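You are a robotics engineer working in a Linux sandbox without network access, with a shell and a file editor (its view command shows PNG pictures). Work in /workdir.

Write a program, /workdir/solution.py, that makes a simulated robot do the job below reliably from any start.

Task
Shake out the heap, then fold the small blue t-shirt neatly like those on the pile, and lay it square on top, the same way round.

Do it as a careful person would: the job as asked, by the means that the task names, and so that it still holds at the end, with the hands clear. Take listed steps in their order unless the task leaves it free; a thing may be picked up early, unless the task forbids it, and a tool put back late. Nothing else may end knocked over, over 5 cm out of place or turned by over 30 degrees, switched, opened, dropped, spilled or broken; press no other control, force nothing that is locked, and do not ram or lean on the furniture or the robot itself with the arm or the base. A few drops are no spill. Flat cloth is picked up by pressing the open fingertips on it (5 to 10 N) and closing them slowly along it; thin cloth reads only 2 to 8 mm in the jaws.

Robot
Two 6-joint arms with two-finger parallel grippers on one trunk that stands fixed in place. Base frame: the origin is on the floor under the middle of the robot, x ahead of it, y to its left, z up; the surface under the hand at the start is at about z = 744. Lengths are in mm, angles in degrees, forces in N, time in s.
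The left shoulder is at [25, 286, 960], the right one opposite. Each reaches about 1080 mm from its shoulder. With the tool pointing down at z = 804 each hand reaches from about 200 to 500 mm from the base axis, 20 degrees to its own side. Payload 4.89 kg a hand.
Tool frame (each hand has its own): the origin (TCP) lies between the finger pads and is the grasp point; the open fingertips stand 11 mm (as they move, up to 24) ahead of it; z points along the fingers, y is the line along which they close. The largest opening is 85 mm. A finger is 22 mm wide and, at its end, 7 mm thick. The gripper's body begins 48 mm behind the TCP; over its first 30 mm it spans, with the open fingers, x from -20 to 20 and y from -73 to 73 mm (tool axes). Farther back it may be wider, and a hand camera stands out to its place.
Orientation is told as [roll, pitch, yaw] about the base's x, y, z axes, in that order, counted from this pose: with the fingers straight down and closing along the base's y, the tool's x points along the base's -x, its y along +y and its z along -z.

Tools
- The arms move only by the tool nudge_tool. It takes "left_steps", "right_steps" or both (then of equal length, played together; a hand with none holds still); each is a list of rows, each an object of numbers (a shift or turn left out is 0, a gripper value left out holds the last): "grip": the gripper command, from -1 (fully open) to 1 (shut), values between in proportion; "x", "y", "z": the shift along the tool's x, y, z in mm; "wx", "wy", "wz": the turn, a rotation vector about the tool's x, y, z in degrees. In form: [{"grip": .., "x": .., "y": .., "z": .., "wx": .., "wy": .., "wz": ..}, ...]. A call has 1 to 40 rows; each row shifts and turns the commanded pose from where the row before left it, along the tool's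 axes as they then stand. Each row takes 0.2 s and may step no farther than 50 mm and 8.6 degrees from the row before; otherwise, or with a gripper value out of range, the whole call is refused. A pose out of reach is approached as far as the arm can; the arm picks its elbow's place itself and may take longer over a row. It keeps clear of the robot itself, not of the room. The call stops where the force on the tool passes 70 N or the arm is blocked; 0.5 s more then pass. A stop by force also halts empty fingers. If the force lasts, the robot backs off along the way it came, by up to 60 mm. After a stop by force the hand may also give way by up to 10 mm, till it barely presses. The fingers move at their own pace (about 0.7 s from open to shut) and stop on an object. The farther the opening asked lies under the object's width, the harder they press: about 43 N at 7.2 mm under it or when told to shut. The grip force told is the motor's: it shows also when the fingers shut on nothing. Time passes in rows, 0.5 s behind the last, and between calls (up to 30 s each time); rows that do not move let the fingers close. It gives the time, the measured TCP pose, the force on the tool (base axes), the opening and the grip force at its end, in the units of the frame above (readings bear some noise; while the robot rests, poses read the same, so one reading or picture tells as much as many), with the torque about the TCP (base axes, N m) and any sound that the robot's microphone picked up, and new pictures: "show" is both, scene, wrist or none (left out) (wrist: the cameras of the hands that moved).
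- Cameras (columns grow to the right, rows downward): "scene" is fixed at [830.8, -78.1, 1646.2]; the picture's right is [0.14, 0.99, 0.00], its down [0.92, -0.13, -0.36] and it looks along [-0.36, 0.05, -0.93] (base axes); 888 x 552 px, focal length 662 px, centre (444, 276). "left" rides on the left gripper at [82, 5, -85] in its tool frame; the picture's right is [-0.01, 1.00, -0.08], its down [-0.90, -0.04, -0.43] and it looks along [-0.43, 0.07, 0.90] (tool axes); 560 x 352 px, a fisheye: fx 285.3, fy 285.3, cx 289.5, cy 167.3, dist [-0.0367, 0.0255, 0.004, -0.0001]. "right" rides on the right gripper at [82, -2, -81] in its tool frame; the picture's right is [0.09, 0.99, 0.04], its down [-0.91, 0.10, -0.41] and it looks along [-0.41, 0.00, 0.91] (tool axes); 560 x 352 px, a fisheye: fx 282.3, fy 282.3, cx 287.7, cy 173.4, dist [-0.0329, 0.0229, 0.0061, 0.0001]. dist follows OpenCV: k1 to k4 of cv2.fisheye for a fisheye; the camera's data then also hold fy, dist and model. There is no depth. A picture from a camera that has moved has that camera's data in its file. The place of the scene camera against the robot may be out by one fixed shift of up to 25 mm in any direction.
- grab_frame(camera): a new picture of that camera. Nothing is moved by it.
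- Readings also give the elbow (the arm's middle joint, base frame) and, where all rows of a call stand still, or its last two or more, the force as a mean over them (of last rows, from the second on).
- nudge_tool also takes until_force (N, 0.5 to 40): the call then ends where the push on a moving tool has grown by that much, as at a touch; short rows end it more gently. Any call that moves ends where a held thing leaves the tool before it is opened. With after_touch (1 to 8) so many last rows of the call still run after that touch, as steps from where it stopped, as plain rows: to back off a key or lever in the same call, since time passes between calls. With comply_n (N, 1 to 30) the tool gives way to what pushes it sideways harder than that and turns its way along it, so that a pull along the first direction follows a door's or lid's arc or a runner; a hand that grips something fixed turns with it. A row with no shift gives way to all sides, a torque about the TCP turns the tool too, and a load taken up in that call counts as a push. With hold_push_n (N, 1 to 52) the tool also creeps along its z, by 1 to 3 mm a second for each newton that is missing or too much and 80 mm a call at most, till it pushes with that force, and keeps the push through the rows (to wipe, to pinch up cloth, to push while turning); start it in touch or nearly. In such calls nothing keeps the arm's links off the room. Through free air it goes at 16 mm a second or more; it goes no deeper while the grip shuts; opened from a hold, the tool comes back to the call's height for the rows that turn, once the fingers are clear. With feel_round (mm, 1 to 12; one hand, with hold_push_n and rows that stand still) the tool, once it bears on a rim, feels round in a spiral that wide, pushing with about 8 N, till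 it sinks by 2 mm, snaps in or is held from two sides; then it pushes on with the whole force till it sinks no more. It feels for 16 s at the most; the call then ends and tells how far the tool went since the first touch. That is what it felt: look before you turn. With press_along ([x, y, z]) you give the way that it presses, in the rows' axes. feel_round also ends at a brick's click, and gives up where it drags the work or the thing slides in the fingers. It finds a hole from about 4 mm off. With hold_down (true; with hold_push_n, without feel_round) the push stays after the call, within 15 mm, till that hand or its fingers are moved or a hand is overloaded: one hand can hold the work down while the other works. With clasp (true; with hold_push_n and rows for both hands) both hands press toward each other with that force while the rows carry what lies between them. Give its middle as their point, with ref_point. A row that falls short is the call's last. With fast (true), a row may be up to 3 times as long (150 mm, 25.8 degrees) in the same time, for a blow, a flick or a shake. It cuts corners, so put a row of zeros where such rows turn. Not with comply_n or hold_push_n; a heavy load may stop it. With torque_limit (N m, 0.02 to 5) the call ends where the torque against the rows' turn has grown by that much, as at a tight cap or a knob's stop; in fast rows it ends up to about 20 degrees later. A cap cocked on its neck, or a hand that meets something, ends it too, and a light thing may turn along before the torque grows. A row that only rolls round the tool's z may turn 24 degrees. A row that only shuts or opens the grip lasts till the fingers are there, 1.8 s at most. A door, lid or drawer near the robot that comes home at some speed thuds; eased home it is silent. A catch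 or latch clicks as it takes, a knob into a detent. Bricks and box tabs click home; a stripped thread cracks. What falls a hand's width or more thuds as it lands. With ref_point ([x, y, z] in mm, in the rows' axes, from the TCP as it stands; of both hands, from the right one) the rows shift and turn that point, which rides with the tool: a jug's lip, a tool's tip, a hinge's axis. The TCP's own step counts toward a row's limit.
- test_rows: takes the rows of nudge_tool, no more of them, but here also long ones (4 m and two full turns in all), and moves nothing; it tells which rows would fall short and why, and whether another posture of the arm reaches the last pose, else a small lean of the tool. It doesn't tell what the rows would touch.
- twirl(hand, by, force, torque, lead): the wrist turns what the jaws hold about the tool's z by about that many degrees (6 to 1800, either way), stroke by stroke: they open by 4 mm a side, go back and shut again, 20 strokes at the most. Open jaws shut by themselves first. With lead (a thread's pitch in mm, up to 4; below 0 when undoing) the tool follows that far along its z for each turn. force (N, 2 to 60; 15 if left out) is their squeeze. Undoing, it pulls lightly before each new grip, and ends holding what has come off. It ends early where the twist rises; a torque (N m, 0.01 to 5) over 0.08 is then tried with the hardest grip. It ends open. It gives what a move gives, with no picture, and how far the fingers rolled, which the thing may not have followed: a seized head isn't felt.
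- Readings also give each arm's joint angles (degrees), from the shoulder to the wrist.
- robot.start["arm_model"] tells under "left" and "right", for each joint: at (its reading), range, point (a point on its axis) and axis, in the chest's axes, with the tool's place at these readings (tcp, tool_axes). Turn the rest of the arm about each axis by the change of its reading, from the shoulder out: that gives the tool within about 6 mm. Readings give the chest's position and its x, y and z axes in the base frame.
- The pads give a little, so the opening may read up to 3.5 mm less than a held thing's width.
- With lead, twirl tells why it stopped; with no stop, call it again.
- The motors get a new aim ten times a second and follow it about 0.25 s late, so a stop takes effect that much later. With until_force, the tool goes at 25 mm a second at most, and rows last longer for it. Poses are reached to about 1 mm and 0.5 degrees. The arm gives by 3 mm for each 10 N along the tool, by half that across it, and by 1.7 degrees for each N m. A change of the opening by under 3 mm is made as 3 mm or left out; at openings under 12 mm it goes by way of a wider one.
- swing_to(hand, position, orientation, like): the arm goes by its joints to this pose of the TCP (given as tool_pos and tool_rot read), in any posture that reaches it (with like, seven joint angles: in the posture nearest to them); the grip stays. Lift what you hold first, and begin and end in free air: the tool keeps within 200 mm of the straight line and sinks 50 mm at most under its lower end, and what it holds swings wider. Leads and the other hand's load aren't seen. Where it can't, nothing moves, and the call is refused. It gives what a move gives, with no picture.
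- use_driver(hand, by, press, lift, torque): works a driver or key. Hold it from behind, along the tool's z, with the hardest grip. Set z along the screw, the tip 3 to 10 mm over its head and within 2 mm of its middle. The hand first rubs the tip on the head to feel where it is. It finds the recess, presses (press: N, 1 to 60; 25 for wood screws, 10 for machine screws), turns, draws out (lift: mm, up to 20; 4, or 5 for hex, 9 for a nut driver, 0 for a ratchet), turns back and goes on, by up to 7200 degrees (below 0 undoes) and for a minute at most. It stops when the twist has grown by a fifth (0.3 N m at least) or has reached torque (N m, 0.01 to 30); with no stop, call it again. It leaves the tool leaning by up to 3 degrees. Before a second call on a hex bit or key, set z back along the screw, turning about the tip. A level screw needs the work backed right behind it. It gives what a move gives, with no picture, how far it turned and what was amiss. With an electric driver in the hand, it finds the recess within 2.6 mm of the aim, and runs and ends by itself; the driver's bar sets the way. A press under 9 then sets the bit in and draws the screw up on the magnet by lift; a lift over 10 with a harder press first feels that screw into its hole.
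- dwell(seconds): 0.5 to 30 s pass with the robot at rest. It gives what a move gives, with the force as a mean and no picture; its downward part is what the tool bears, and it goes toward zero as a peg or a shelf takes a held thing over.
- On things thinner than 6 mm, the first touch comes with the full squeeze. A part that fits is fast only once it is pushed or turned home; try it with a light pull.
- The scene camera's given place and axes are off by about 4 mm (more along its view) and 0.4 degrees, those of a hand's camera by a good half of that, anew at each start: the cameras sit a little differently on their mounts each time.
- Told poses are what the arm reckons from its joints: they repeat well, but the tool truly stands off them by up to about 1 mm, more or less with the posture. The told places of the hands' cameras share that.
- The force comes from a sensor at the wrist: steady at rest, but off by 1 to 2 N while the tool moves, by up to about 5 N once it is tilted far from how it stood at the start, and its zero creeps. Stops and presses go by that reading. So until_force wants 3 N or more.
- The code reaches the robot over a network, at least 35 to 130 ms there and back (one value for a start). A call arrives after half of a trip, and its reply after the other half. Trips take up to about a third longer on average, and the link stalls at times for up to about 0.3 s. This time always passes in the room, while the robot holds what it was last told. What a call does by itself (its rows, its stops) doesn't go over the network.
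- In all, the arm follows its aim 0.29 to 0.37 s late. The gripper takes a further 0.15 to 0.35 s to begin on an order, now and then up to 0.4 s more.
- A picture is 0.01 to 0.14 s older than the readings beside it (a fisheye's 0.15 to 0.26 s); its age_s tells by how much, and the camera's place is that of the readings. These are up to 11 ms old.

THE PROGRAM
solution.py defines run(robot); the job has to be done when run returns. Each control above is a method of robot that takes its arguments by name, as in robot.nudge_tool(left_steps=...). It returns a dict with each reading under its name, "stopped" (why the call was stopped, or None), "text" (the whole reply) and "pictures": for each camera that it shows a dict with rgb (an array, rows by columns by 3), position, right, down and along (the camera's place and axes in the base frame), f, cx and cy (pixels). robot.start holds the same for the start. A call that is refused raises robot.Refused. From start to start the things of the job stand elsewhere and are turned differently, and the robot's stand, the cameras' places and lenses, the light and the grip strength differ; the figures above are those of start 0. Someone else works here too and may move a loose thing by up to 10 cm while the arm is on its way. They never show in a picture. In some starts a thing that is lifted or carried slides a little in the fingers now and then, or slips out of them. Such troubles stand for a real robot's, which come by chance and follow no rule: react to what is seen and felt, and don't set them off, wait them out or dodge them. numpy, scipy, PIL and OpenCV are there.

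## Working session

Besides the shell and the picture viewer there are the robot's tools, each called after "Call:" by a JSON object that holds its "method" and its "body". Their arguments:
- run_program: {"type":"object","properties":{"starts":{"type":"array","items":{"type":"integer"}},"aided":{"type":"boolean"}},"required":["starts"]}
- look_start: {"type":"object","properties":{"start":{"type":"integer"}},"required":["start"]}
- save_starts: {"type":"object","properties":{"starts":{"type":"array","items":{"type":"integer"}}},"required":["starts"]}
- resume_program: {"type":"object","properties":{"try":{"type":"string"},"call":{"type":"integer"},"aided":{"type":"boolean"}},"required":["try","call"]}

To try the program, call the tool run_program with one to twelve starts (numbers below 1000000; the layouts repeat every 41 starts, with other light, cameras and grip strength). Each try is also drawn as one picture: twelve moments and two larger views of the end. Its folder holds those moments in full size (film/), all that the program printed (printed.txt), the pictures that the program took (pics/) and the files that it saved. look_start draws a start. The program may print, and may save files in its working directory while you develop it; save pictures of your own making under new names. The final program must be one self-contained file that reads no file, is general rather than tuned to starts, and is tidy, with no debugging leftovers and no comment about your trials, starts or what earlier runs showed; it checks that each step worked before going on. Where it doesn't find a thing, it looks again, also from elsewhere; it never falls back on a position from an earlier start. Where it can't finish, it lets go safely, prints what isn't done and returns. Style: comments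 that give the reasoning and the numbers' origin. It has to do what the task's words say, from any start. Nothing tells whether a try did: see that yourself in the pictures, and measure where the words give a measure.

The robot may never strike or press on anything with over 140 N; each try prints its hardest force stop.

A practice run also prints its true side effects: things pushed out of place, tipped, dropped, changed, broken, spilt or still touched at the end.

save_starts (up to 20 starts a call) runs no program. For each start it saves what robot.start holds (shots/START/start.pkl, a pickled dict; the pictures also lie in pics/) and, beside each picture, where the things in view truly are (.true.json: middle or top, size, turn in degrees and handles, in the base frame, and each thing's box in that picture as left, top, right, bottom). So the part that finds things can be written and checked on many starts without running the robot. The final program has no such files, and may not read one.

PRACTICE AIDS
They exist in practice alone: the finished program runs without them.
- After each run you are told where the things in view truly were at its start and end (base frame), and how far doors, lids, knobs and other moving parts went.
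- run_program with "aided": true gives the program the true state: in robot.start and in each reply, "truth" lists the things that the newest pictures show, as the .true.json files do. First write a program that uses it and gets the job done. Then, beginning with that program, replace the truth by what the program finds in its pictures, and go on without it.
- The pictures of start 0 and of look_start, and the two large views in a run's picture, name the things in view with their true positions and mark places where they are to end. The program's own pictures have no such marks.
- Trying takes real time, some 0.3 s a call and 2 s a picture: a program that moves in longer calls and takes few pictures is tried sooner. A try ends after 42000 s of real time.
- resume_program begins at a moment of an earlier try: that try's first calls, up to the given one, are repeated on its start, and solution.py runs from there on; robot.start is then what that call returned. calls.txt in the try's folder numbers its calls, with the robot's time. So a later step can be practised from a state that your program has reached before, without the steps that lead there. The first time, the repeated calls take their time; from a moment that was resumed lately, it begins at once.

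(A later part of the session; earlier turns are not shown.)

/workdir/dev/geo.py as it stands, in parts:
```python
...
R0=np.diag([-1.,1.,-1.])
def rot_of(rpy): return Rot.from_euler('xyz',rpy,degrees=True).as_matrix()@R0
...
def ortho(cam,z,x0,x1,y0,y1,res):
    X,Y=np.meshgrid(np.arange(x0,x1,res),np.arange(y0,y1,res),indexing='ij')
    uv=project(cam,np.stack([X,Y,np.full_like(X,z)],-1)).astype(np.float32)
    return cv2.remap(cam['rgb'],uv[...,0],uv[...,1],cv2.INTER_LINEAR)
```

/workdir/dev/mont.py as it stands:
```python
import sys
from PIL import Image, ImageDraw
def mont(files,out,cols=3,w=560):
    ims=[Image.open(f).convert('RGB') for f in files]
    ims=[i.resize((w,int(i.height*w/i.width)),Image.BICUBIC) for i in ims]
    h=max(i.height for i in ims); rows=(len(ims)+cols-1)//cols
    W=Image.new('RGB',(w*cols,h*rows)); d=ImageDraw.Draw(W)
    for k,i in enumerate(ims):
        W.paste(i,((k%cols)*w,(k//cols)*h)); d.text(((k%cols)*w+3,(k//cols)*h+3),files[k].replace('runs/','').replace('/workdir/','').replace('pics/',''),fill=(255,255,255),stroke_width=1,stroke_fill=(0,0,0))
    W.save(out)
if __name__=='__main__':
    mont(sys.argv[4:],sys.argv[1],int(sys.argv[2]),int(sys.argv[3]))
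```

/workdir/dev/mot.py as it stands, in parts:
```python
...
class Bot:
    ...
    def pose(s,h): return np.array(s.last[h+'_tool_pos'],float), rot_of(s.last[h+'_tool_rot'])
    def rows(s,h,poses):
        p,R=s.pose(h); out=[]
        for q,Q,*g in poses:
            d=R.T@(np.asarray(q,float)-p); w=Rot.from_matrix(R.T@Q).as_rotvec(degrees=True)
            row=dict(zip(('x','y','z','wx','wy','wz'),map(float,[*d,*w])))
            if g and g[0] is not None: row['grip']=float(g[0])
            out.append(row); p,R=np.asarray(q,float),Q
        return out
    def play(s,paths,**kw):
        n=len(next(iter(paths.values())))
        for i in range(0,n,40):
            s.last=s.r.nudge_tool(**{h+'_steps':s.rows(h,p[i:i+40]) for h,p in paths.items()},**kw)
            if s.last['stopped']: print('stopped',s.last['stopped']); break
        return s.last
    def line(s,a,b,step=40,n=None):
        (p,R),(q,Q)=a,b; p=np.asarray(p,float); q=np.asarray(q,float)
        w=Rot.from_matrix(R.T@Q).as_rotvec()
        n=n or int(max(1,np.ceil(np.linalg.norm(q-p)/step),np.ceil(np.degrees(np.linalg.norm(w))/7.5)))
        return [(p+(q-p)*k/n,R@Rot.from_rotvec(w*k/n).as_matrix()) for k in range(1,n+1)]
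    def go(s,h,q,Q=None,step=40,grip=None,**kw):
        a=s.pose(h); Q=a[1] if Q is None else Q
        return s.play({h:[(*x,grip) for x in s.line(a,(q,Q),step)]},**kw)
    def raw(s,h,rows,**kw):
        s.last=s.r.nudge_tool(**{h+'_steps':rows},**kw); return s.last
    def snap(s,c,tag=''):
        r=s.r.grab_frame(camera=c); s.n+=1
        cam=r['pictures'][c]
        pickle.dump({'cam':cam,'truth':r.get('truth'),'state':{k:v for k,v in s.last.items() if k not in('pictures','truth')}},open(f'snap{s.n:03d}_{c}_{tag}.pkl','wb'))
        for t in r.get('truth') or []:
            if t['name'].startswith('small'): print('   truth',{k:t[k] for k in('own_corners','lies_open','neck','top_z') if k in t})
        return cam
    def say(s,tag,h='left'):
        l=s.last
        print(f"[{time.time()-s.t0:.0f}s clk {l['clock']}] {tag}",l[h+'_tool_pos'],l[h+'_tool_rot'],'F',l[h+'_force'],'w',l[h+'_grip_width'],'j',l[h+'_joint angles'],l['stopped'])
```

View /workdir/pics/m0.png

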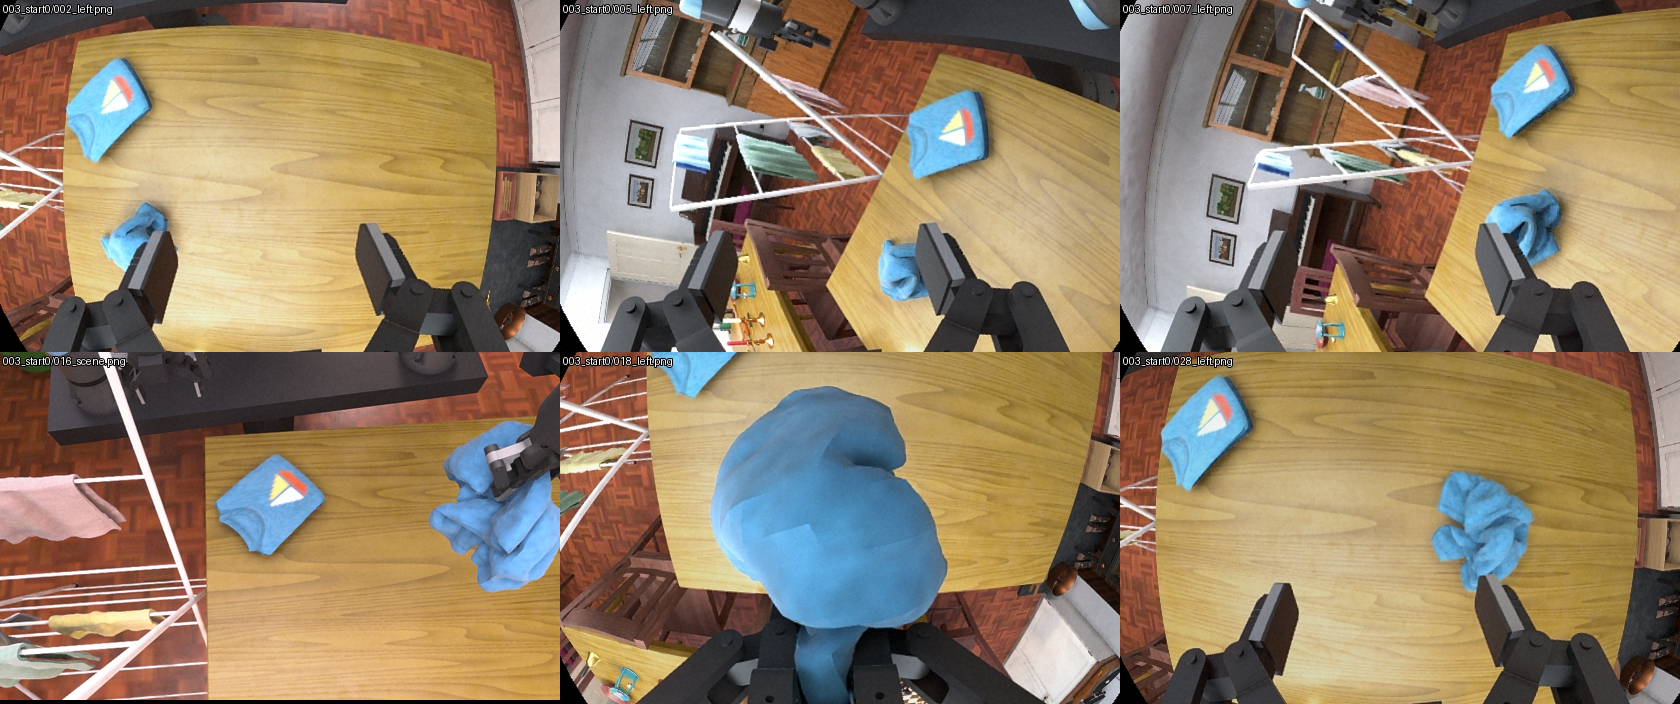

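```bash
cd /workdir/dev; cat > kin.py <<'EOF'
SIDE={'left':-1.,'right':1.}
def arm_ik(h,p,R):
    """joints (deg) and link points; the left arm is the right one mirrored in y"""
    m=np.array([1,SIDE[h],1.]); p=np.asarray(p,float)*m; z=R[:,2]*m; x=R[:,0]*m
    base=np.array([60.,-420.,960.]); w=p-242.3*z; d=w-base; r=np.hypot(d[0],d[1])
    if r<150: return None
    j1=np.arctan2(d[1],d[0])-np.arcsin(134/r)
    u=np.array([np.cos(j1),np.sin(j1),0]); n=np.array([-u[1],u[0],0]); up=np.array([0,0,1.])
    a=np.cross(z,n); s=np.linalg.norm(a)
    if s<1e-6: return None
    a/=s; w2=w-100*a; w1=w2-127*n
    al,hh=(w1-base)@u,w1[2]-960; D=np.hypot(al,hh)
    c=(D*D-425**2-392**2)/(2*425*392)
    if abs(c)>1: return None
    j3=np.arccos(c); j2=np.arctan2(al,hh)-np.arctan2(392*np.sin(j3),425+392*c)
    el=base+425*(np.sin(j2)*u+np.cos(j2)*up)
    j4=j2+j3+np.arctan2(a[2],a@u); j5=np.arccos(z@n); j6=np.arctan2(np.cross(-a,x)@z,-a@x)
    q=np.degrees([j1,j2,j3,j4,j5,j6]); y=np.cross(z,x)
    caps=[(base-150*up,base,65),(base,base+150*n,62),(base+138*n,el+138*n,48),(el+150*n,el+5*n,62),(el+7*n,w1,42),
          (w1-15*n,w2,42),(w2-20*a,w,42),(w-20*z,p-95*z,44),(p-65*z-45*y,p-65*z+45*y,24),(p-50*z,p-5*z,16),(p-95*z-45*x,p-92*z+84*x,26)]
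    return q,[(A*m,B*m,r) for A,B,r in caps]
def seg_gap(C,D):
    a=np.array([c[0] for c in C])[:,None];u=np.array([c[1] for c in C])[:,None]-a
    b=np.array([c[0] for c in D])[None];v=np.array([c[1] for c in D])[None]-b
    w=a-b;A=(u*u).sum(-1)+1e-9;B=(u*v).sum(-1);Cc=(v*v).sum(-1)+1e-9;d=(u*w).sum(-1);e=(v*w).sum(-1)
    s=np.clip((B*e-Cc*d)/(A*Cc-B*B+1e-9),0,1);t=np.clip((B*s+e)/Cc,0,1);s=np.clip((B*t-d)/A,0,1)
    g=np.linalg.norm(w+s[...,None]*u-t[...,None]*v,axis=-1)-np.array([c[2] for c in C])[:,None]-np.array([c[2] for c in D])[None]
    return g.min()
def Rz(d): return Rot.from_euler('z',d,degrees=True).as_matrix()
def axis_turn(ax,d): return Rot.from_rotvec(np.asarray(ax,float)*np.radians(d)).as_matrix()
EOF
cat > t2.py <<'EOF'
from geo import *
exec(open('kin.py').read())
import pickle,json
def rack(s):
    g=[t for c in('scene','right') for t in json.load(open(f'../shots/{s}/pics/000_{c}.true.json'))['things'] if t['name']=='guest towel'][0]
    o=np.array(g['own_corners']); v=o[0]-o[1]; a=np.degrees(np.arctan2(-v[0],v[1]))-0.3; c=np.array(g['centre'])
    f=lambda p:c+Rz(a)@np.array(p,float)
    return [(f([-79,278,334]),f([-79,-330,334]),8),(f([-79,278,334]),f([133,278,-240]),10),(f([343,278,334]),f([133,278,-240]),10),(f([343,278,334]),f([343,-330,334]),8),(f([2,278,98]),f([2,-330,98]),12)]
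if __name__=='__main__':
  import glob
  for f in sorted(glob.glob('../runs/003_start0/snap*'))[:4]:
    s=pickle.load(open(f,'rb'))['state']
    for h in('left','right'): print(arm_ik(h,s[h+'_tool_pos'],rot_of(s[h+'_tool_rot'])) and arm_ik(h,s[h+'_tool_pos'],rot_of(s[h+'_tool_rot']))[0].round(1),s[h+'_joint angles'])
  for s in range(20):
    d=pickle.load(open(f'../shots/{s}/start.pkl','rb')); K=rack(s)
    p=np.array(d['right_tool_pos']);R=rot_of(d['right_tool_rot']);b=np.array([60,-420,0.])
    out=[]
    for a,up in [(0,0),(2,30),(5,55),(10,90),(15,120),(20,150),(25,150),(30,150),(35,150),(40,150),(50,150),(60,150)]:
        k=arm_ik('right',b+Rz(a)@(p-b)+[0,0,up],Rz(a)@R); out.append(round(seg_gap(k[1],K)) if k else None)
    print(s,K[0][0].round(),out)
  K=sum([rack(s) for s in range(20)],[])
  for z in (755,950,1200):
    print('z',z,'min tilt for right; cols y=',list(range(-100,701,50)))
    for x in range(250,901,50):
        row=[]
        for y in range(-100,701,50):
            best='  .'
            for t in range(0,91 if z>800 else 51,10):
                for az in range(0,360,20) if t else [0]:
                    R=axis_turn([np.sin(np.radians(az)),-np.cos(np.radians(az)),0],t)@Rz(55)@R0
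                    k=arm_ik('right',[x,y,z],R)
                    if k and k[0][2]>15 and k[0][0]>30 and seg_gap(k[1],K)>25: best='%3d'%t;break
                if best!='  .':break
            row.append(best)
        print(x,''.join(row))
EOF
python3 t2.py
```

```text
[-5.9 25.9 38.5 39.9 92.2 -5.4] [-5.9, 25.9, 0.0, 38.6, 39.9, 92.2, -5.3]
[ 16.8 -22.5 115.8  93.1  89.8  17. ] [16.8, -22.6, 0.0, 115.9, 93.2, 89.9, 16.9]
[-27.3   4.   79.5  27.6  43.9 -36.5] [-27.3, 4.0, 0.0, 79.5, 27.6, 43.9, -36.4]
[ 16.8 -22.6 115.8  93.1  89.8  17. ] [16.7, -22.6, 0.0, 115.9, 93.1, 89.9, 16.9]
None [-17.2, 59.0, 0.0, 3.6, -6.1, 43.6, -48.2]
[ 16.8 -22.5 115.8  93.1  89.8  17. ] [16.8, -22.6, 0.0, 115.9, 93.1, 89.9, 16.9]
[ 8.2 20.2 50.  70.  90.3  8.1] [8.2, 20.2, 0.0, 50.0, 70.0, 90.3, 8.0]
[ 16.8 -22.6 115.8  93.1  89.8  17. ] [16.8, -22.6, 0.0, 115.9, 93.1, 89.9, 16.9]
0 [ 394. -215. 1297.] [7, 18, 34, 58, 89, 114, 142, 171, 199, 221, 247, 278]
1 [ 406. -175. 1297.] [10, 9, 17, 43, 83, 119, 147, 176, 206, 235, 275, 306]
2 [ 388. -232. 1286.] [6, 28, 27, 32, 47, 73, 98, 125, 130, 141, 172, 210]
3 [ 431. -202. 1299.] [13, 33, 48, 69, 80, 81, 85, 102, 115, 121, 149, 191]
4 [ 413. -149. 1296.] [14, 34, 50, 56, 57, 77, 99, 121, 128, 138, 175, 221]
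5 [ 472. -189. 1297.] [68, 79, 98, 127, 155, 188, 210, 223, 238, 256, 295, 338]
6 [ 434. -143. 1293.] [30, 38, 52, 77, 101, 132, 169, 196, 211, 226, 261, 301]
7 [ 501. -150. 1296.] [6, 12, 23, 52, 90, 128, 165, 203, 234, 252, 297, 349]
8 [ 444. -119. 1291.] [35, 43, 48, 66, 96, 136, 174, 209, 241, 257, 292, 332]
9 [ 452. -125. 1298.] [30, 41, 59, 85, 116, 156, 194, 217, 234, 253, 295, 342]
10 [ 432. -172. 1295.] [25, 40, 62, 97, 127, 160, 172, 188, 206, 226, 271, 319]
11 [ 391. -194. 1299.] [18, 39, 50, 42, 45, 69, 90, 117, 137, 145, 173, 210]
12 [ 408. -198. 1295.] [7, 29, 46, 70, 72, 61, 50, 55, 75, 103, 138, 170]
13 [ 388. -210. 1298.] [18, 40, 58, 44, 34, 48, 60, 82, 110, 141, 164, 196]
14 [ 412. -178. 1284.] [20, 24, 39, 68, 99, 127, 150, 163, 177, 192, 224, 262]
15 [ 402. -165. 1285.] [7, 12, 16, 36, 70, 110, 138, 167, 196, 226, 261, 292]
16 [ 414. -151. 1288.] [0, 20, 37, 60, 55, 55, 62, 85, 112, 117, 147, 193]
17 [ 412. -173. 1296.] [6, 18, 37, 65, 95, 126, 157, 189, 207, 222, 256, 296]
18 [ 406. -193. 1285.] [-3, 16, 31, 53, 68, 73, 81, 97, 100, 106, 137, 182]
19 [ 442. -158. 1287.] [28, 40, 60, 95, 127, 159, 174, 190, 206, 225, 268, 314]
z 755 min tilt for right; cols y= [-100, -50, 0, 50, 100, 150, 200, 250, 300, 350, 400, 450, 500, 550, 600, 650, 700]
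250   0  0  0  0  0  0  0  0  0  0  0  0 10 20 40  .  .
300   0  0  0  0  0  0  0  0  0  0  0  0 10 30 40  .  .
350  10  0  0  0  0  0  0  0  0  0  0  0 20 30 50  .  .
400  10  0  0  0  0  0  0  0  0  0  0 10 20 40  .  .  .
450  20 10 10 10  0  0  0  0  0  0  0 10 30 40  .  .  .
500  20 20 20 20 10  0  0  0  0  0 10 20 30  .  .  .  .
550  40 30 30 30 20 10  0  0  0  0 10 30 40  .  .  .  .
600   .  . 50 40 30 20 10  0  0 10 20 30  .  .  .  .  .
650   .  .  . 50 40 30 20 10 10 20 30 50  .  .  .  .  .
700   .  .  .  . 50 40 20 20 20 30 40  .  .  .  .  .  .
750   .  .  .  . 50 40 30 30 30 40  .  .  .  .  .  .  .
800   .  .  .  .  . 50 40 40 40  .  .  .  .  .  .  .  .
850   .  .  .  .  .  .  .  .  .  .  .  .  .  .  .  .  .
900   .  .  .  .  .  .  .  .  .  .  .  .  .  .  .  .  .
z 950 min tilt for right; cols y= [-100, -50, 0, 50, 100, 150, 200, 250, 300, 350, 400, 450, 500, 550, 600, 650, 700]
250   0  0  0  0  0  0  0  0  0  0  0 10 20 30 40  .  .
300   0  0  0  0  0  0  0  0  0  0  0 10 20 30 50  .  .
350  10 10 10 10  0  0  0  0  0  0  0 10 20 30 50  .  .
400  10 20 20 20 10  0  0  0  0  0 10 20 30 40 60  .  .
450  30 30 30 20 10 10  0  0  0  0 10 20 30 50  .  .  .
500  60 40 40 30 20 20 10  0  0 10 10 20 40 50  .  .  .
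550   . 50 50 40 30 20 10  0  0 10 20 30 40  .  .  .  .
600   . 70 60 50 40 30 20 10 10 20 30 40 50  .  .  .  .
650   . 90 70 60 50 40 30 20 20 20 30 50  .  .  .  .  .
700   .  . 80 70 60 50 30 30 20 30 40 70  .  .  .  .  .
750   .  . 90 80 70 50 50 40 50 50 60  .  .  .  .  .  .
800   .  .  .  . 80 60 50 50 70 80  .  .  .  .  .  .  .
850   .  .  .  .  .  . 80  .  .  .  .  .  .  .  .  .  .
900   .  .  .  .  .  .  .  .  .  .  .  .  .  .  .  .  .
z 1200 min tilt for right; cols y= [-100, -50, 0, 50, 100, 150, 200, 250, 300, 350, 400, 450, 500, 550, 600, 650, 700]
250   0  0  0  0  0  0  0  0  0 10 20 30 40 50 70  .  .
300   0  0  0  0  0  0  0  0  0 10 20 30 40 50 70  .  .
350  20  0  0  0  0  0  0  0 10 20 20 30 40 60  .  .  .
400  50 20  0  0  0  0  0  0 10 20 30 40 50 60  .  .  .
450   . 20  0  0  0  0  0 10 20 20 30 40 50 70  .  .  .
500   . 30 10  0  0  0 10 10 20 30 40 50 60  .  .  .  .
550   . 20 10  0 10 10 20 20 30 30 40 50 70  .  .  .  .
600   . 30 10 10 20 30 30 30 30 40 50 60  .  .  .  .  .
650   .  . 90 80 60 60 40 40 40 50 60 80  .  .  .  .  .
700   .  .  . 90 80 70 50 50 60 70 70  .  .  .  .  .  .
750   .  .  .  .  . 80 70 60 70  .  .  .  .  .  .  .  .
800   .  .  .  .  . 80  .  .  .  .  .  .  .  .  .  .  .
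850   .  .  .  .  .  .  .  .  .  .  .  .  .  .  .  .  .
900   .  .  .  .  .  .  .  .  .  .  .  .  .  .  .  .  .
```

```bash
cd /workdir/dev; cat > vis.py <<'EOF'
from scipy import ndimage as ndi
def blue(rgb):
    f=cv2.GaussianBlur(rgb.astype(np.float32),(0,0),0.7)
    return (np.maximum(f[...,2],0.5*(f[...,1]+f[...,2]))-f[...,0])/(f.sum(-1)+30)
def top_mask(cam,z,near):
    im=ortho(cam,z,150,1150,-300,1100,2.)
    m=ndi.binary_fill_holes(ndi.binary_opening(blue(im)>0.04,iterations=1))
    lab,n=ndi.label(m); best=None
    for i in range(1,n+1):
        P=np.argwhere(lab==i)*2.+[150,-300]
        if len(P)>1000:
            d=np.linalg.norm(P.mean(0)-near)
            if best is None or d<best[0]: best=(d,P)
    return best[1]
def look_pose(h,eye,at,up,b):
    """tool pose that puts the camera at eye, its clear field centred on at, picture's up toward up"""
    a=np.array(at,float)-eye; a/=np.linalg.norm(a); u=np.array(up,float); u-=a*(u@a); u/=np.linalg.norm(u)
    t=np.radians(12); z=a*np.cos(t)+u*np.sin(t); x=u*np.cos(t)-a*np.sin(t)
    R=np.stack([x,np.cross(z,x),z],1); return np.array(eye,float)-R@[80,0,-83],R
def escape(b):
    p,R=b.pose('right'); o=np.array([60,-420,0.])
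    A=[2,5,10,15,20,25,30,35,40,45,50,55,60,65,70,75]; U=[30,55,90,120]+[150]*12
    path=[]; cur=(p,R)
    for a,u in zip(A,U):
        nxt=(o+Rz(a)@(p-o)+[0,0,u],Rz(a)@R); path+=b.line(cur,nxt,45); cur=nxt
        if a+b.last['right_joint angles'][0]>52: break
    b.play({'right':path})
def fold_yaw(a,mid=0): return (a-mid+90)%180-90+mid
EOF
cat > e2.py <<'EOF'
def pinch(b,xy,close_dir,zt,opening=40,h='left'):
    yaw=fold_yaw(np.degrees(np.arctan2(close_dir[1],close_dir[0]))-90)
    g=1-2*opening/85
    b.go(h,[*xy,zt+150],Rz(yaw)@R0,grip=g,step=48)
    b.go(h,[*xy,zt+40],step=40)
    b.go(h,[*xy,zt+10],step=5,until_force=6); b.say('touch')
    b.raw(h,[{'grip':float(v)} for v in np.linspace(g,1,5)[1:]],hold_push_n=7); b.say('shut'); b.snap(h,'shut')
def run(robot):
    b=Bot(robot)
    T=robot.start['truth']; c=np.array([t for t in T if t['name'].startswith('small')][0]['centre'])
    zt=[t for t in T if t['name'].startswith('guest')][0]['centre'][2]-219
    radial=b.last['right_tool_pos'][0]<500
    b.go('left',[600,400,1100],R0,step=48)
    escape(b); b.say('escaped','right')
    b.go('right',*look_pose('right',[240,-20,1120],[600,350,1050],[0,0,-1],b),step=48); b.say('parked','right')
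    b.go('left',*look_pose('left',[c[0]-30,c[1]+30,zt+380],[c[0],c[1],zt],[-1,0,0],b),step=48)
    P=top_mask(b.snap('left','heap'),zt+5,c[:2]); m=P.mean(0); q=P[np.argmax(np.linalg.norm(P-m,axis=1))]
    for k in range(2):
        d=q-P[np.linalg.norm(P-q,axis=1)<50].mean(0); d/=np.linalg.norm(d)
        print('pinch at',q,d,radial)
        pinch(b,q-d*(25 if radial else 18),d if radial else [-d[1],d[0]],zt)
        p,R=b.pose('left')
        path=b.line((p,R),(p+[0,0,250],R),48); path+=b.line(path[-1],([600,350,1330],Rz(0)@R),48)
        b.play({'left':path}); b.say('lift'); b.snap('right','hang'); b.snap('left','hang')
        if k==0:
            b.raw('left',[{'y':50},{},{'y':-100},{},{'y':100},{},{'y':-50},{}],fast=True); b.say('shake'); b.snap('right','shaken')
        p,R=b.pose('left')
        path=b.line((p,R),([620,200,1250],R),48); path+=b.line(path[-1],([620,650,zt+100],R),48); path+=b.line(path[-1],([620,780,zt+35],R),48)
        b.play({'left':path}); b.say('laid')
        b.raw('left',[{'grip':-0.2},{'z':-40},{'z':-45},{'z':-45,'grip':-1}]); b.say('open')
        b.go('left',*look_pose('left',[600,530,zt+520],[620,530,zt],[-1,0,0],b),step=48); b.say('look')
        P=top_mask(b.snap('left','laid'),zt+5,[620,530]); q=P[np.argmin(P[:,1])]
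EOF
cat geo.py kin.py mot.py vis.py e2.py > ../solution.py
```

```text
(no output)
```

Call:
{"method": "run_program", "body": {"starts": [0,3], "aided": true}}

```text
start 0: the program ran to its end; ended at 57 s after 31 calls; force stops 0; side effects: none; picture: runs/004_start0/film.png
truly, at the start (base frame, mm): small blue t-shirt middle [744.0, 37.0, 779.0], its own corners (two of the hem, then the upper outer ends) [[754.0, 80.0, 746.0], [770.0, 29.0, 746.0], [745.0, -79.0, 745.0], [689.0, 81.0, 745.0]], the middle of its top edge [741.0, 7.0, 801.0], 18% lying open; guest towel middle [453.0, -498.0, 963.0], its own corners [[451.0, -349.0, 856.0], [432.0, -636.0, 860.0], [454.0, -634.0, 861.0], [472.0, -357.0, 866.0]], 7% lying open; folded small t-shirt middle [420.0, -51.0, 774.0]; folded small t-shirt middle [412.0, -49.0, 754.0]
truly, at the end (base frame, mm): small blue t-shirt middle [596.0, 547.0, 758.0], its own corners (two of the hem, then the upper outer ends) [[554.0, 357.0, 763.0], [592.0, 521.0, 746.0], [634.0, 772.0, 760.0], [589.0, 352.0, 757.0]], the middle of its top edge [683.0, 577.0, 746.0], 37% lying open; folded small t-shirt middle [420.0, -51.0, 774.0]; folded small t-shirt middle [412.0, -49.0, 754.0]
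 F [0.3, -1.0, 2.5] w 4.8 j [-44.3, 38.9, 0.0, 94.4, 133.3, 90.0, -1.4] None
[205s clk 32.8] open [620.6, 779.9, 908.9] [-0.1, 0.0, 42.9] F [-0.1, 0.1, -0.9] w 85.2 j [-44.3, 28.8, 0.0, 88.7, 117.6, 89.9, -1.4] None
[206s clk 35.1] look [664.8, 529.1, 1168.1] [0.3, 9.8, -0.2] F [-0.1, 0.0, 0.1] w 85.2 j [-21.3, 21.6, 0.0, 58.6, 71.1, 93.8, -21.2] None
   truth {'own_corners': [[559.0, 548.0, 746.0], [723.0, 441.0, 746.0], [671.0, 418.0, 750.0], [646.0, 751.0, 745.0]], 'lies_open': 0.31, 'neck': [565.0, 618.0, 756.0], 'top_z': 787.0}
pinch at [652. 412.] [-0.16572022 -0.98617281] True
stopped stopped in row 5 (left hand): the force on the tool changed by as much as was asked; the commanded pose now lies on the row's line, as far along as the tool got
[224s clk 40.4] touch [656.7, 437.0, 771.2] [0.1, 0.1, -9.1] F [-0.7, -0.4, 2.8] w 40.8 j [-14.5, 33.2, 0.0, 107.3, 140.5, 90.1, -23.7] stopped in row 5 (left hand): the force on the tool changed by as much as was asked; the commanded pose now lies on the row's line, as far along as the tool got
[255s clk 43.2] shut [657.1, 437.2, 772.7] [-0.3, -0.2, -9.4] F [0.3, 0.7, 6.9] w 3.6 j [-14.8, 33.0, 0.0, 107.4, 140.4, 89.6, -24.2] None
   truth {'own_corners': [[561.0, 546.0, 746.0], [723.0, 439.0, 746.0], [674.0, 431.0, 753.0], [646.0, 751.0, 745.0]], 'lies_open': 0.31, 'neck': [568.0, 608.0, 757.0], 'top_z': 787.0}
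[296s clk 46.8] lift [600.8, 348.0, 1326.6] [-0.3, 0.1, -9.4] F [-0.4, -0.4, -0.5] w 3.6 j [-6.8, 12.0, 0.0, 48.5, 60.3, 89.7, -16.2] None
   truth {'own_corners': [[572.0, 384.0, 835.0], [575.0, 419.0, 990.0], [619.0, 342.0, 1307.0], [551.0, 308.0, 866.0]], 'lies_open': 0.09, 'neck': [638.0, 374.0, 1074.0], 'top_z': 1319.0}
   truth {'own_corners': [[573.0, 378.0, 834.0], [566.0, 418.0, 990.0], [619.0, 342.0, 1307.0], [558.0, 301.0, 866.0]], 'lies_open': 0.09, 'neck': [644.0, 373.0, 1075.0], 'top_z': 1319.0}
[352s clk 51.9] laid [620.8, 779.9, 779.3] [-0.3, 0.1, -9.4] F [-0.7, -0.5, 0.5] w 3.6 j [-44.3, 39.1, 0.0, 94.1, 132.9, 89.8, -53.8] None
[367s clk 54.8] open [620.6, 781.0, 909.3] [-0.4, 0.1, -9.4] F [-0.4, 0.5, -0.4] w 85.2 j [-44.4, 29.0, 0.0, 88.2, 116.9, 89.8, -53.8] None
[368s clk 57.1] look [664.7, 529.3, 1167.5] [0.2, 9.5, -0.1] F [-0.8, -0.1, -0.5] w 85.2 j [-21.4, 21.3, 0.0, 59.1, 71.6, 93.7, -21.1] None
   truth {'own_corners': [[554.0, 357.0, 763.0], [592.0, 521.0, 746.0], [634.0, 772.0, 760.0], [589.0, 352.0, 757.0]], 'lies_open': 0.37, 'neck': [683.0, 577.0, 746.0], 'top_z': 787.0}

start 3: the program crashed; ended at 17 s after 9 calls; force stops 0; side effects: none; picture: runs/004_start3/film.png
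truly, at the start (base frame, mm): small blue t-shirt middle [768.0, 41.0, 777.0], its own corners (two of the hem, then the upper outer ends) [[847.0, 43.0, 747.0], [775.0, 37.0, 747.0], [722.0, 141.0, 747.0], [820.0, -37.0, 747.0]], the middle of its top edge [685.0, 67.0, 750.0], 20% lying open; guest towel middle [502.0, -482.0, 965.0], its own corners [[494.0, -334.0, 857.0], [487.0, -621.0, 861.0], [509.0, -619.0, 862.0], [516.0, -340.0, 867.0]], 7% lying open; hand towel middle [760.0, -533.0, 944.0], its own corners [[763.0, -393.0, 817.0], [748.0, -671.0, 822.0], [759.0, -665.0, 823.0], [770.0, -397.0, 828.0]], 6% lying open; wash cloth middle [684.0, -388.0, 777.0], its own corners [[684.0, -290.0, 713.0], [662.0, -479.0, 719.0], [700.0, -478.0, 723.0], [693.0, -290.0, 729.0]], 12% lying open; folded small t-shirt middle [381.0, -41.0, 775.0]; folded small t-shirt middle [375.0, -47.0, 755.0]
truly, at the end (base frame, mm): small blue t-shirt middle [768.0, 41.0, 777.0], its own corners (two of the hem, then the upper outer ends) [[847.0, 43.0, 747.0], [775.0, 37.0, 747.0], [722.0, 141.0, 747.0], [820.0, -37.0, 747.0]], the middle of its top edge [685.0, 67.0, 750.0], 20% lying open; folded small t-shirt middle [381.0, -41.0, 775.0]; folded small t-shirt middle [375.0, -47.0, 755.0]
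[5s clk 7.7] escaped [288.9, 150.0, 1265.4] [-0.1, 0.0, 59.7] F [-0.2, -0.4, -0.2] w 85.1 j [55.6, 18.5, 0.0, 49.9, 68.4, 90.1, -4.1] None
[7s clk 10.4] parked [313.7, 56.0, 1167.5] [0.6, -70.3, 45.8] F [-1.6, -0.6, -0.1] w 85.1 j [48.5, -7.8, 0.0, 133.0, 195.4, 92.0, 0.9] None
   truth {'own_corners': [[847.0, 43.0, 747.0], [775.0, 37.0, 747.0], [722.0, 141.0, 747.0], [820.0, -37.0, 747.0]], 'lies_open': 0.2, 'neck': [685.0, 67.0, 750.0], 'top_z': 856.0}
pinch at [836. -60.] [ 0.44431001 -0.8958731 ] False
Traceback (most recent call last):
  File "solution.py", line 149, in run
    pinch(b,q-d*(25 if radial else 18),d if radial else [-d[1],d[0]],zt)
    ~~~~~^^^^^^^^^^^^^^^^^^^^^^^^^^^^^^^^^^^^^^^^^^^^^^^^^^^^^^^^^^^^^^^
  File "solution.py", line 134, in pinch
    b.go(h,[*xy,zt+10],step=5,until_force=6); b.say('touch')
    ~~~~^^^^^^^^^^^^^^^^^^^^^^^^^^^^^^^^^^^^
  File "solution.py", line 88, in go
    return s.play({h:[(*x,grip) for x in s.line(a,(q,Q),step)]},**kw)
           ~~~~~~^^^^^^^^^^^^^^^^^^^^^^^^^^^^^^^^^^^^^^^^^^^^^^^^^^^^
  File "solution.py", line 78, in play
    s.last=s.r.nudge_tool(**{h+'_steps':s.rows(h,p[i:i+40]) for h,p in paths.items()},**kw)
           ~~~~~~~~~~~~~~^^^^^^^^^^^^^^^^^^^^^^^^^^^^^^^^^^^^^^^^^^^^^^^^^^^^^^^^^^^^^^^^^^
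Refused: row 1 steps farther than a row can; nothing moved
```

```bash
cd /workdir; ls runs
```

```text
002_start1
003_start0
004_start0
004_start3
```

```bash
cd /workdir; stat -c '%y %n' runs/004_start*/snap001* runs/004_start*/printed.txt runs/004_start*/solution.py; grep -E '^\[|truth' runs/004_start0/printed.txt | cut -c1-170 | head -16; python3 dev/mont.py pics/m0.png 3 560 $(ls runs/004_start0/pics/*.png | tail -n +4)
```

```text
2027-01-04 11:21:26.444852081 +0000 runs/004_start0/snap001_left_heap.pkl
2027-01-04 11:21:28.478738070 +0000 runs/004_start3/snap001_left_heap.pkl
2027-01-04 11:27:28.803787563 +0000 runs/004_start0/printed.txt
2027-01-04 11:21:31.523406643 +0000 runs/004_start3/printed.txt
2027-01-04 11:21:18.554615702 +0000 runs/004_start0/solution.py
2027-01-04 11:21:18.770387019 +0000 runs/004_start3/solution.py
[3s clk 4.7] escaped [126.4, -72.3, 1237.5] [0.0, 0.1, 39.8] F [0.3, -0.2, 0.2] w 85.2 j [56.9, -20.0, 0.0, 92.1, 72.0, 89.9, 17.1] None
[5s clk 7.5] parked [313.1, 55.7, 1166.8] [0.9, -69.9, 44.9] F [-3.1, 3.7, 2.9] w 85.2 j [48.9, -7.8, 0.0, 132.8, 194.9, 92.8, 1.4] None
   truth {'own_corners': [[754.0, 80.0, 746.0], [770.0, 29.0, 746.0], [745.0, -79.0, 745.0], [689.0, 81.0, 745.0]], 'lies_open': 0.18, 'neck': [741.0, 7.0, 801.0], 'top_z
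[31s clk 14.9] touch [675.9, 81.2, 781.9] [-0.7, -0.1, 42.7] F [-0.7, 0.2, 4.1] w 40.4 j [17.7, 42.3, 0.0, 87.5, 130.6, 89.8, 60.4] stopped in row 4 (left hand): the forc
[74s clk 18.3] shut [675.9, 81.1, 779.1] [-0.1, -0.2, 43.1] F [0.5, -0.8, 6.7] w 5.2 j [17.9, 42.8, 0.0, 87.1, 130.0, 90.1, 61.0] None
   truth {'own_corners': [[755.0, 80.0, 746.0], [770.0, 29.0, 746.0], [745.0, -79.0, 745.0], [689.0, 83.0, 745.0]], 'lies_open': 0.19, 'neck': [729.0, -1.0, 783.0], 'top_
[115s clk 22.1] lift [602.7, 350.4, 1326.5] [0.2, -0.1, 43.1] F [0.5, 0.0, -0.6] w 4.8 j [-6.8, 12.2, 0.0, 48.2, 60.4, 90.2, 36.3] None
   truth {'own_corners': [[526.0, 391.0, 1033.0], [642.0, 338.0, 898.0], [576.0, 330.0, 937.0], [591.0, 386.0, 1269.0]], 'lies_open': 0.11, 'neck': [531.0, 340.0, 1160.0]
   truth {'own_corners': [[528.0, 383.0, 1031.0], [651.0, 323.0, 899.0], [583.0, 314.0, 937.0], [591.0, 386.0, 1268.0]], 'lies_open': 0.11, 'neck': [533.0, 336.0, 1159.0]
[140s clk 24.7] shake [603.2, 350.6, 1326.4] [0.1, 0.0, 42.9] F [-0.7, -0.3, -0.8] w 4.8 j [-6.8, 12.2, 0.0, 48.2, 60.4, 90.1, 36.1] None
   truth {'own_corners': [[602.0, 355.0, 1018.0], [736.0, 245.0, 925.0], [659.0, 217.0, 959.0], [597.0, 383.0, 1263.0]], 'lies_open': 0.16, 'neck': [553.0, 316.0, 1154.0]
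[188s clk 29.7] laid [620.3, 779.3, 780.0] [0.0, 0.0, 42.9] F [0.3, -1.0, 2.5] w 4.8 j [-44.3, 38.9, 0.0, 94.4, 133.3, 90.0, -1.4] None
[205s clk 32.8] open [620.6, 779.9, 908.9] [-0.1, 0.0, 42.9] F [-0.1, 0.1, -0.9] w 85.2 j [-44.3, 28.8, 0.0, 88.7, 117.6, 89.9, -1.4] None
[206s clk 35.1] look [664.8, 529.1, 1168.1] [0.3, 9.8, -0.2] F [-0.1, 0.0, 0.1] w 85.2 j [-21.3, 21.6, 0.0, 58.6, 71.1, 93.8, -21.2] None
   truth {'own_corners': [[559.0, 548.0, 746.0], [723.0, 441.0, 746.0], [671.0, 418.0, 750.0], [646.0, 751.0, 745.0]], 'lies_open': 0.31, 'neck': [565.0, 618.0, 756.0], '
[224s clk 40.4] touch [656.7, 437.0, 771.2] [0.1, 0.1, -9.1] F [-0.7, -0.4, 2.8] w 40.8 j [-14.5, 33.2, 0.0, 107.3, 140.5, 90.1, -23.7] stopped in row 5 (left hand): the 
```

View /workdir/pics/m0.png

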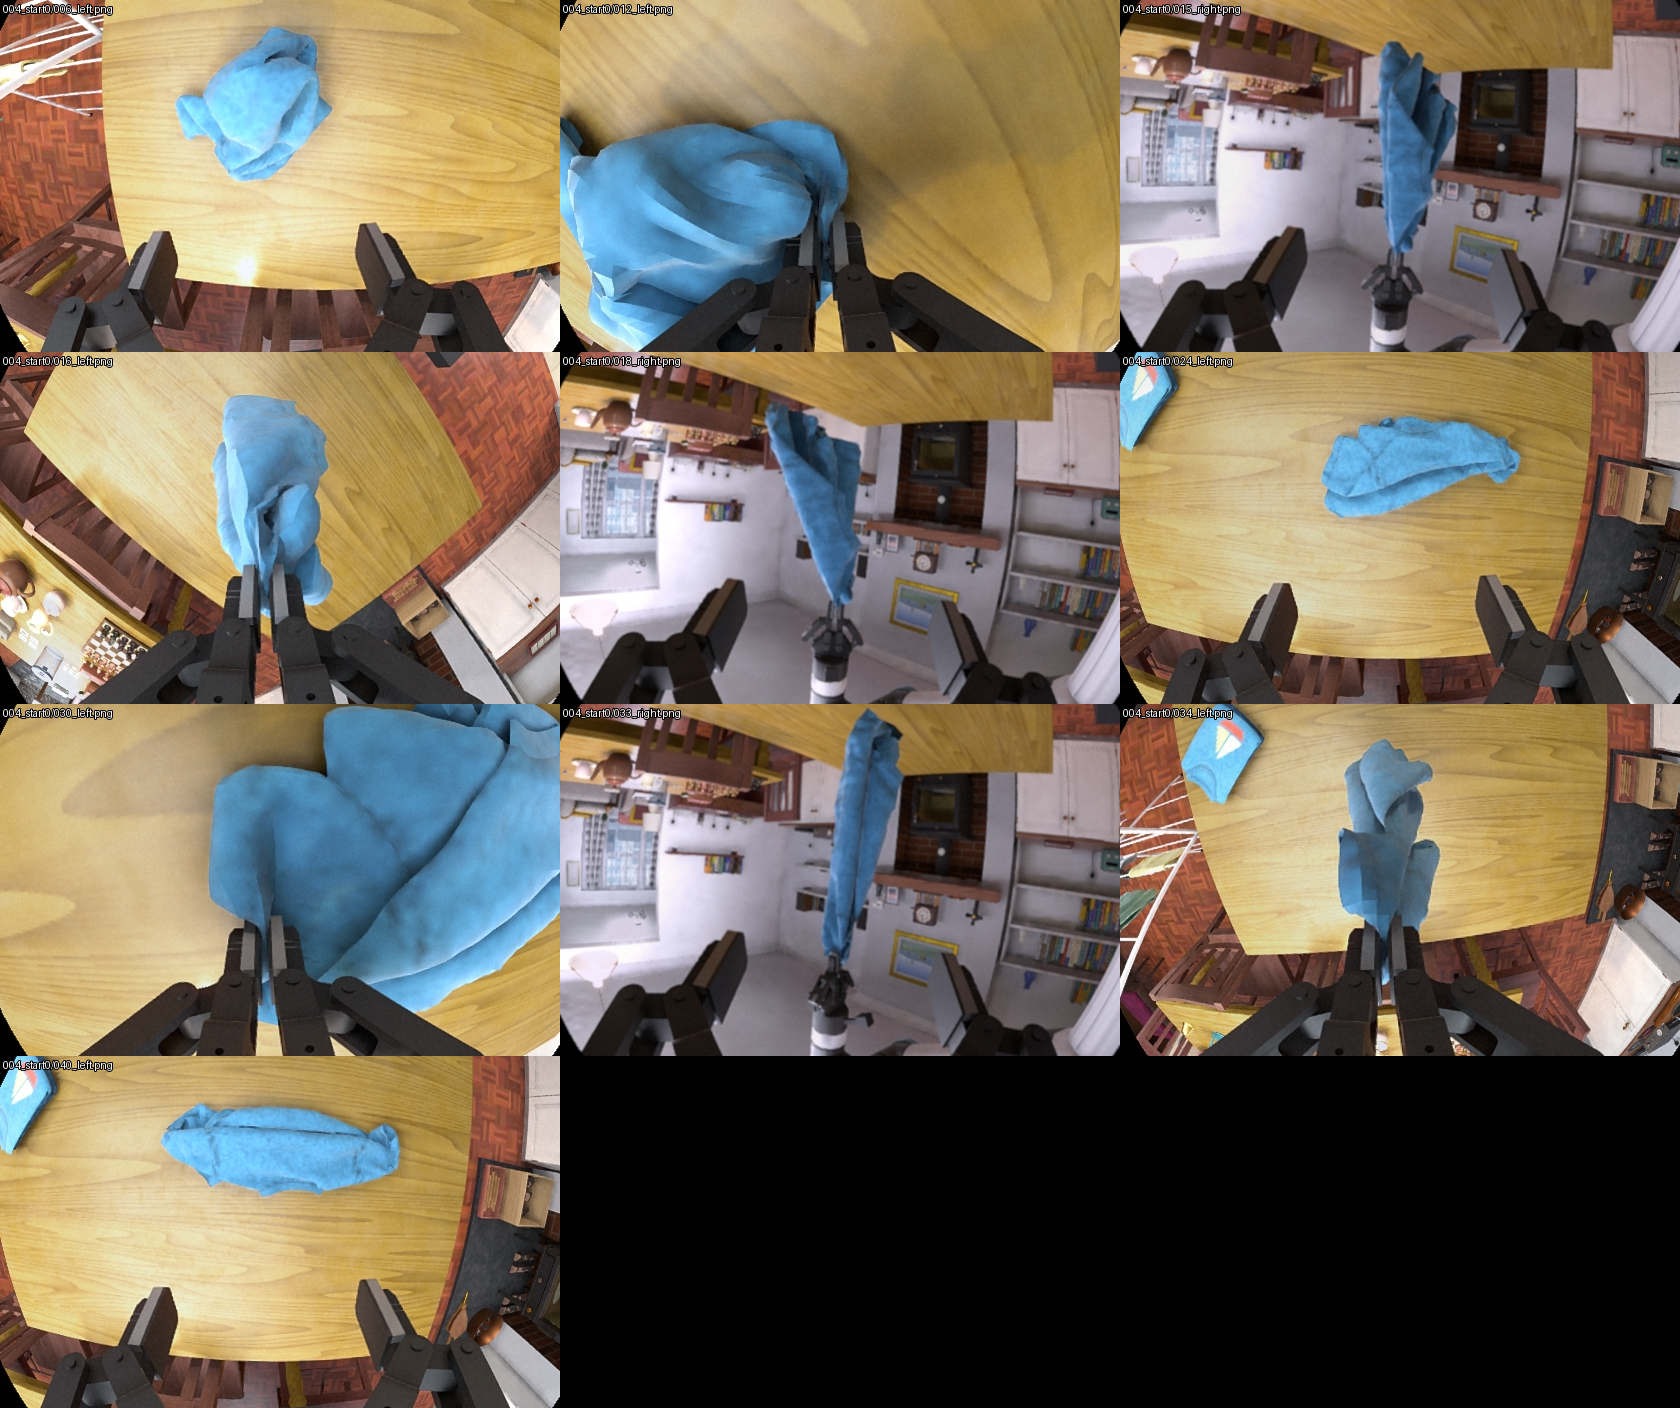

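```bash
cd /workdir/dev; cat > e3.py <<'EOF'
def run(robot):
    b=Bot(robot)
    b.go('left',[600,600,1100],R0,step=48)
    escape(b)
    b.go('right',[200,-50,1100],Rz(50)@R0); b.last=robot.dwell(seconds=1)
    r=robot.grab_frame(camera='left'); print(r.keys(), r['text'])
    rng=np.random.default_rng(int(robot.start['left_tool_pos'][0]*10)); out=[]
    def rnd(mx,yaw):
        az=rng.uniform(0,6.28); return axis_turn([np.cos(az),np.sin(az),0],rng.uniform(0,mx))@Rz(yaw)@R0
    while len(out)<150:
        L=(np.array([rng.uniform(230,800),rng.uniform(100,700),rng.uniform(770,1150)]),rnd(45,rng.uniform(-150,150)))
        Rr=(np.array([rng.uniform(250,700),rng.uniform(100,550),rng.uniform(770,1150)]),rnd(50,50+rng.uniform(-160,160)))
        if not arm_ik('left',*L) or not arm_ik('right',*Rr): continue
        pl=b.line(b.pose('left'),L,n=10)+[L]*30; pr=[b.pose('right')]*10+b.line(b.pose('right'),Rr,n=30)
        try: r=robot.test_rows(left_steps=b.rows('left',pl),right_steps=b.rows('right',pr))
        except robot.Refused as e: r={'text':'REFUSED '+str(e)}
        out.append((pl,pr,r))
    pickle.dump(out,open('tests.pkl','wb'))
EOF
cat geo.py kin.py mot.py vis.py e3.py > ../solution.py; cat ../runs/004_start3/calls.txt
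```

```text
1 2.1 s nudge_tool
2 7.7 s nudge_tool
3 10.4 s nudge_tool
4 13.0 s nudge_tool
5 13.1 s grab_frame
6 15.2 s nudge_tool
7 16.1 s nudge_tool
8 17.1 s nudge_tool
```

Call:
{"method": "run_program", "body": {"starts": [1,2], "aided": true}}

```text
start 1: the program ran to its end; ended at 18 s after 155 calls; force stops 0; side effects: none; picture: runs/005_start1/film.png
truly, at the start (base frame, mm): small blue t-shirt middle [713.0, 82.0, 774.0], its own corners (two of the hem, then the upper outer ends) [[785.0, 93.0, 746.0], [751.0, 104.0, 746.0], [665.0, 23.0, 745.0], [791.0, 13.0, 745.0]], the middle of its top edge [709.0, 59.0, 746.0], 22% lying open; guest towel middle [483.0, -454.0, 963.0], its own corners [[472.0, -306.0, 855.0], [471.0, -594.0, 860.0], [492.0, -591.0, 861.0], [493.0, -312.0, 866.0]], 7% lying open; folded small t-shirt middle [374.0, 0.0, 774.0]; folded small t-shirt middle [369.0, -6.0, 754.0]
truly, at the end (base frame, mm): small blue t-shirt middle [713.0, 82.0, 774.0], its own corners (two of the hem, then the upper outer ends) [[785.0, 93.0, 746.0], [751.0, 104.0, 746.0], [665.0, 23.0, 745.0], [791.0, 13.0, 745.0]], the middle of its top edge [709.0, 59.0, 746.0], 22% lying open; folded small t-shirt middle [374.0, 0.0, 774.0]; folded small t-shirt middle [369.0, -6.0, 754.0]
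dict_keys(['stopped', 'text', 'taken', 'truth', 'pictures']) taken

start 2: the program ran to its end; ended at 17 s after 155 calls; force stops 0; side effects: none; picture: runs/005_start2/film.png
truly, at the start (base frame, mm): small blue t-shirt middle [730.0, -73.0, 761.0], its own corners (two of the hem, then the upper outer ends) [[680.0, -75.0, 734.0], [729.0, -109.0, 734.0], [774.0, -151.0, 750.0], [740.0, 19.0, 734.0]], the middle of its top edge [811.0, -161.0, 742.0], 22% lying open; guest towel middle [438.0, -517.0, 952.0], its own corners [[441.0, -369.0, 844.0], [413.0, -655.0, 849.0], [435.0, -654.0, 849.0], [462.0, -377.0, 855.0]], 7% lying open; wash cloth middle [626.0, -436.0, 764.0], its own corners [[633.0, -339.0, 700.0], [598.0, -526.0, 706.0], [636.0, -527.0, 711.0], [642.0, -339.0, 717.0]], 12% lying open; hand towel middle [692.0, -587.0, 932.0], its own corners [[705.0, -447.0, 804.0], [670.0, -724.0, 810.0], [681.0, -718.0, 810.0], [711.0, -452.0, 815.0]], 6% lying open; folded small t-shirt middle [414.0, -56.0, 763.0]; folded small t-shirt middle [407.0, -61.0, 743.0]
truly, at the end (base frame, mm): small blue t-shirt middle [730.0, -73.0, 761.0], its own corners (two of the hem, then the upper outer ends) [[680.0, -75.0, 734.0], [729.0, -109.0, 734.0], [774.0, -151.0, 750.0], [740.0, 19.0, 734.0]], the middle of its top edge [811.0, -161.0, 742.0], 22% lying open; folded small t-shirt middle [414.0, -56.0, 763.0]; folded small t-shirt middle [407.0, -61.0, 743.0]
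dict_keys(['stopped', 'text', 'taken', 'truth', 'pictures']) taken
```

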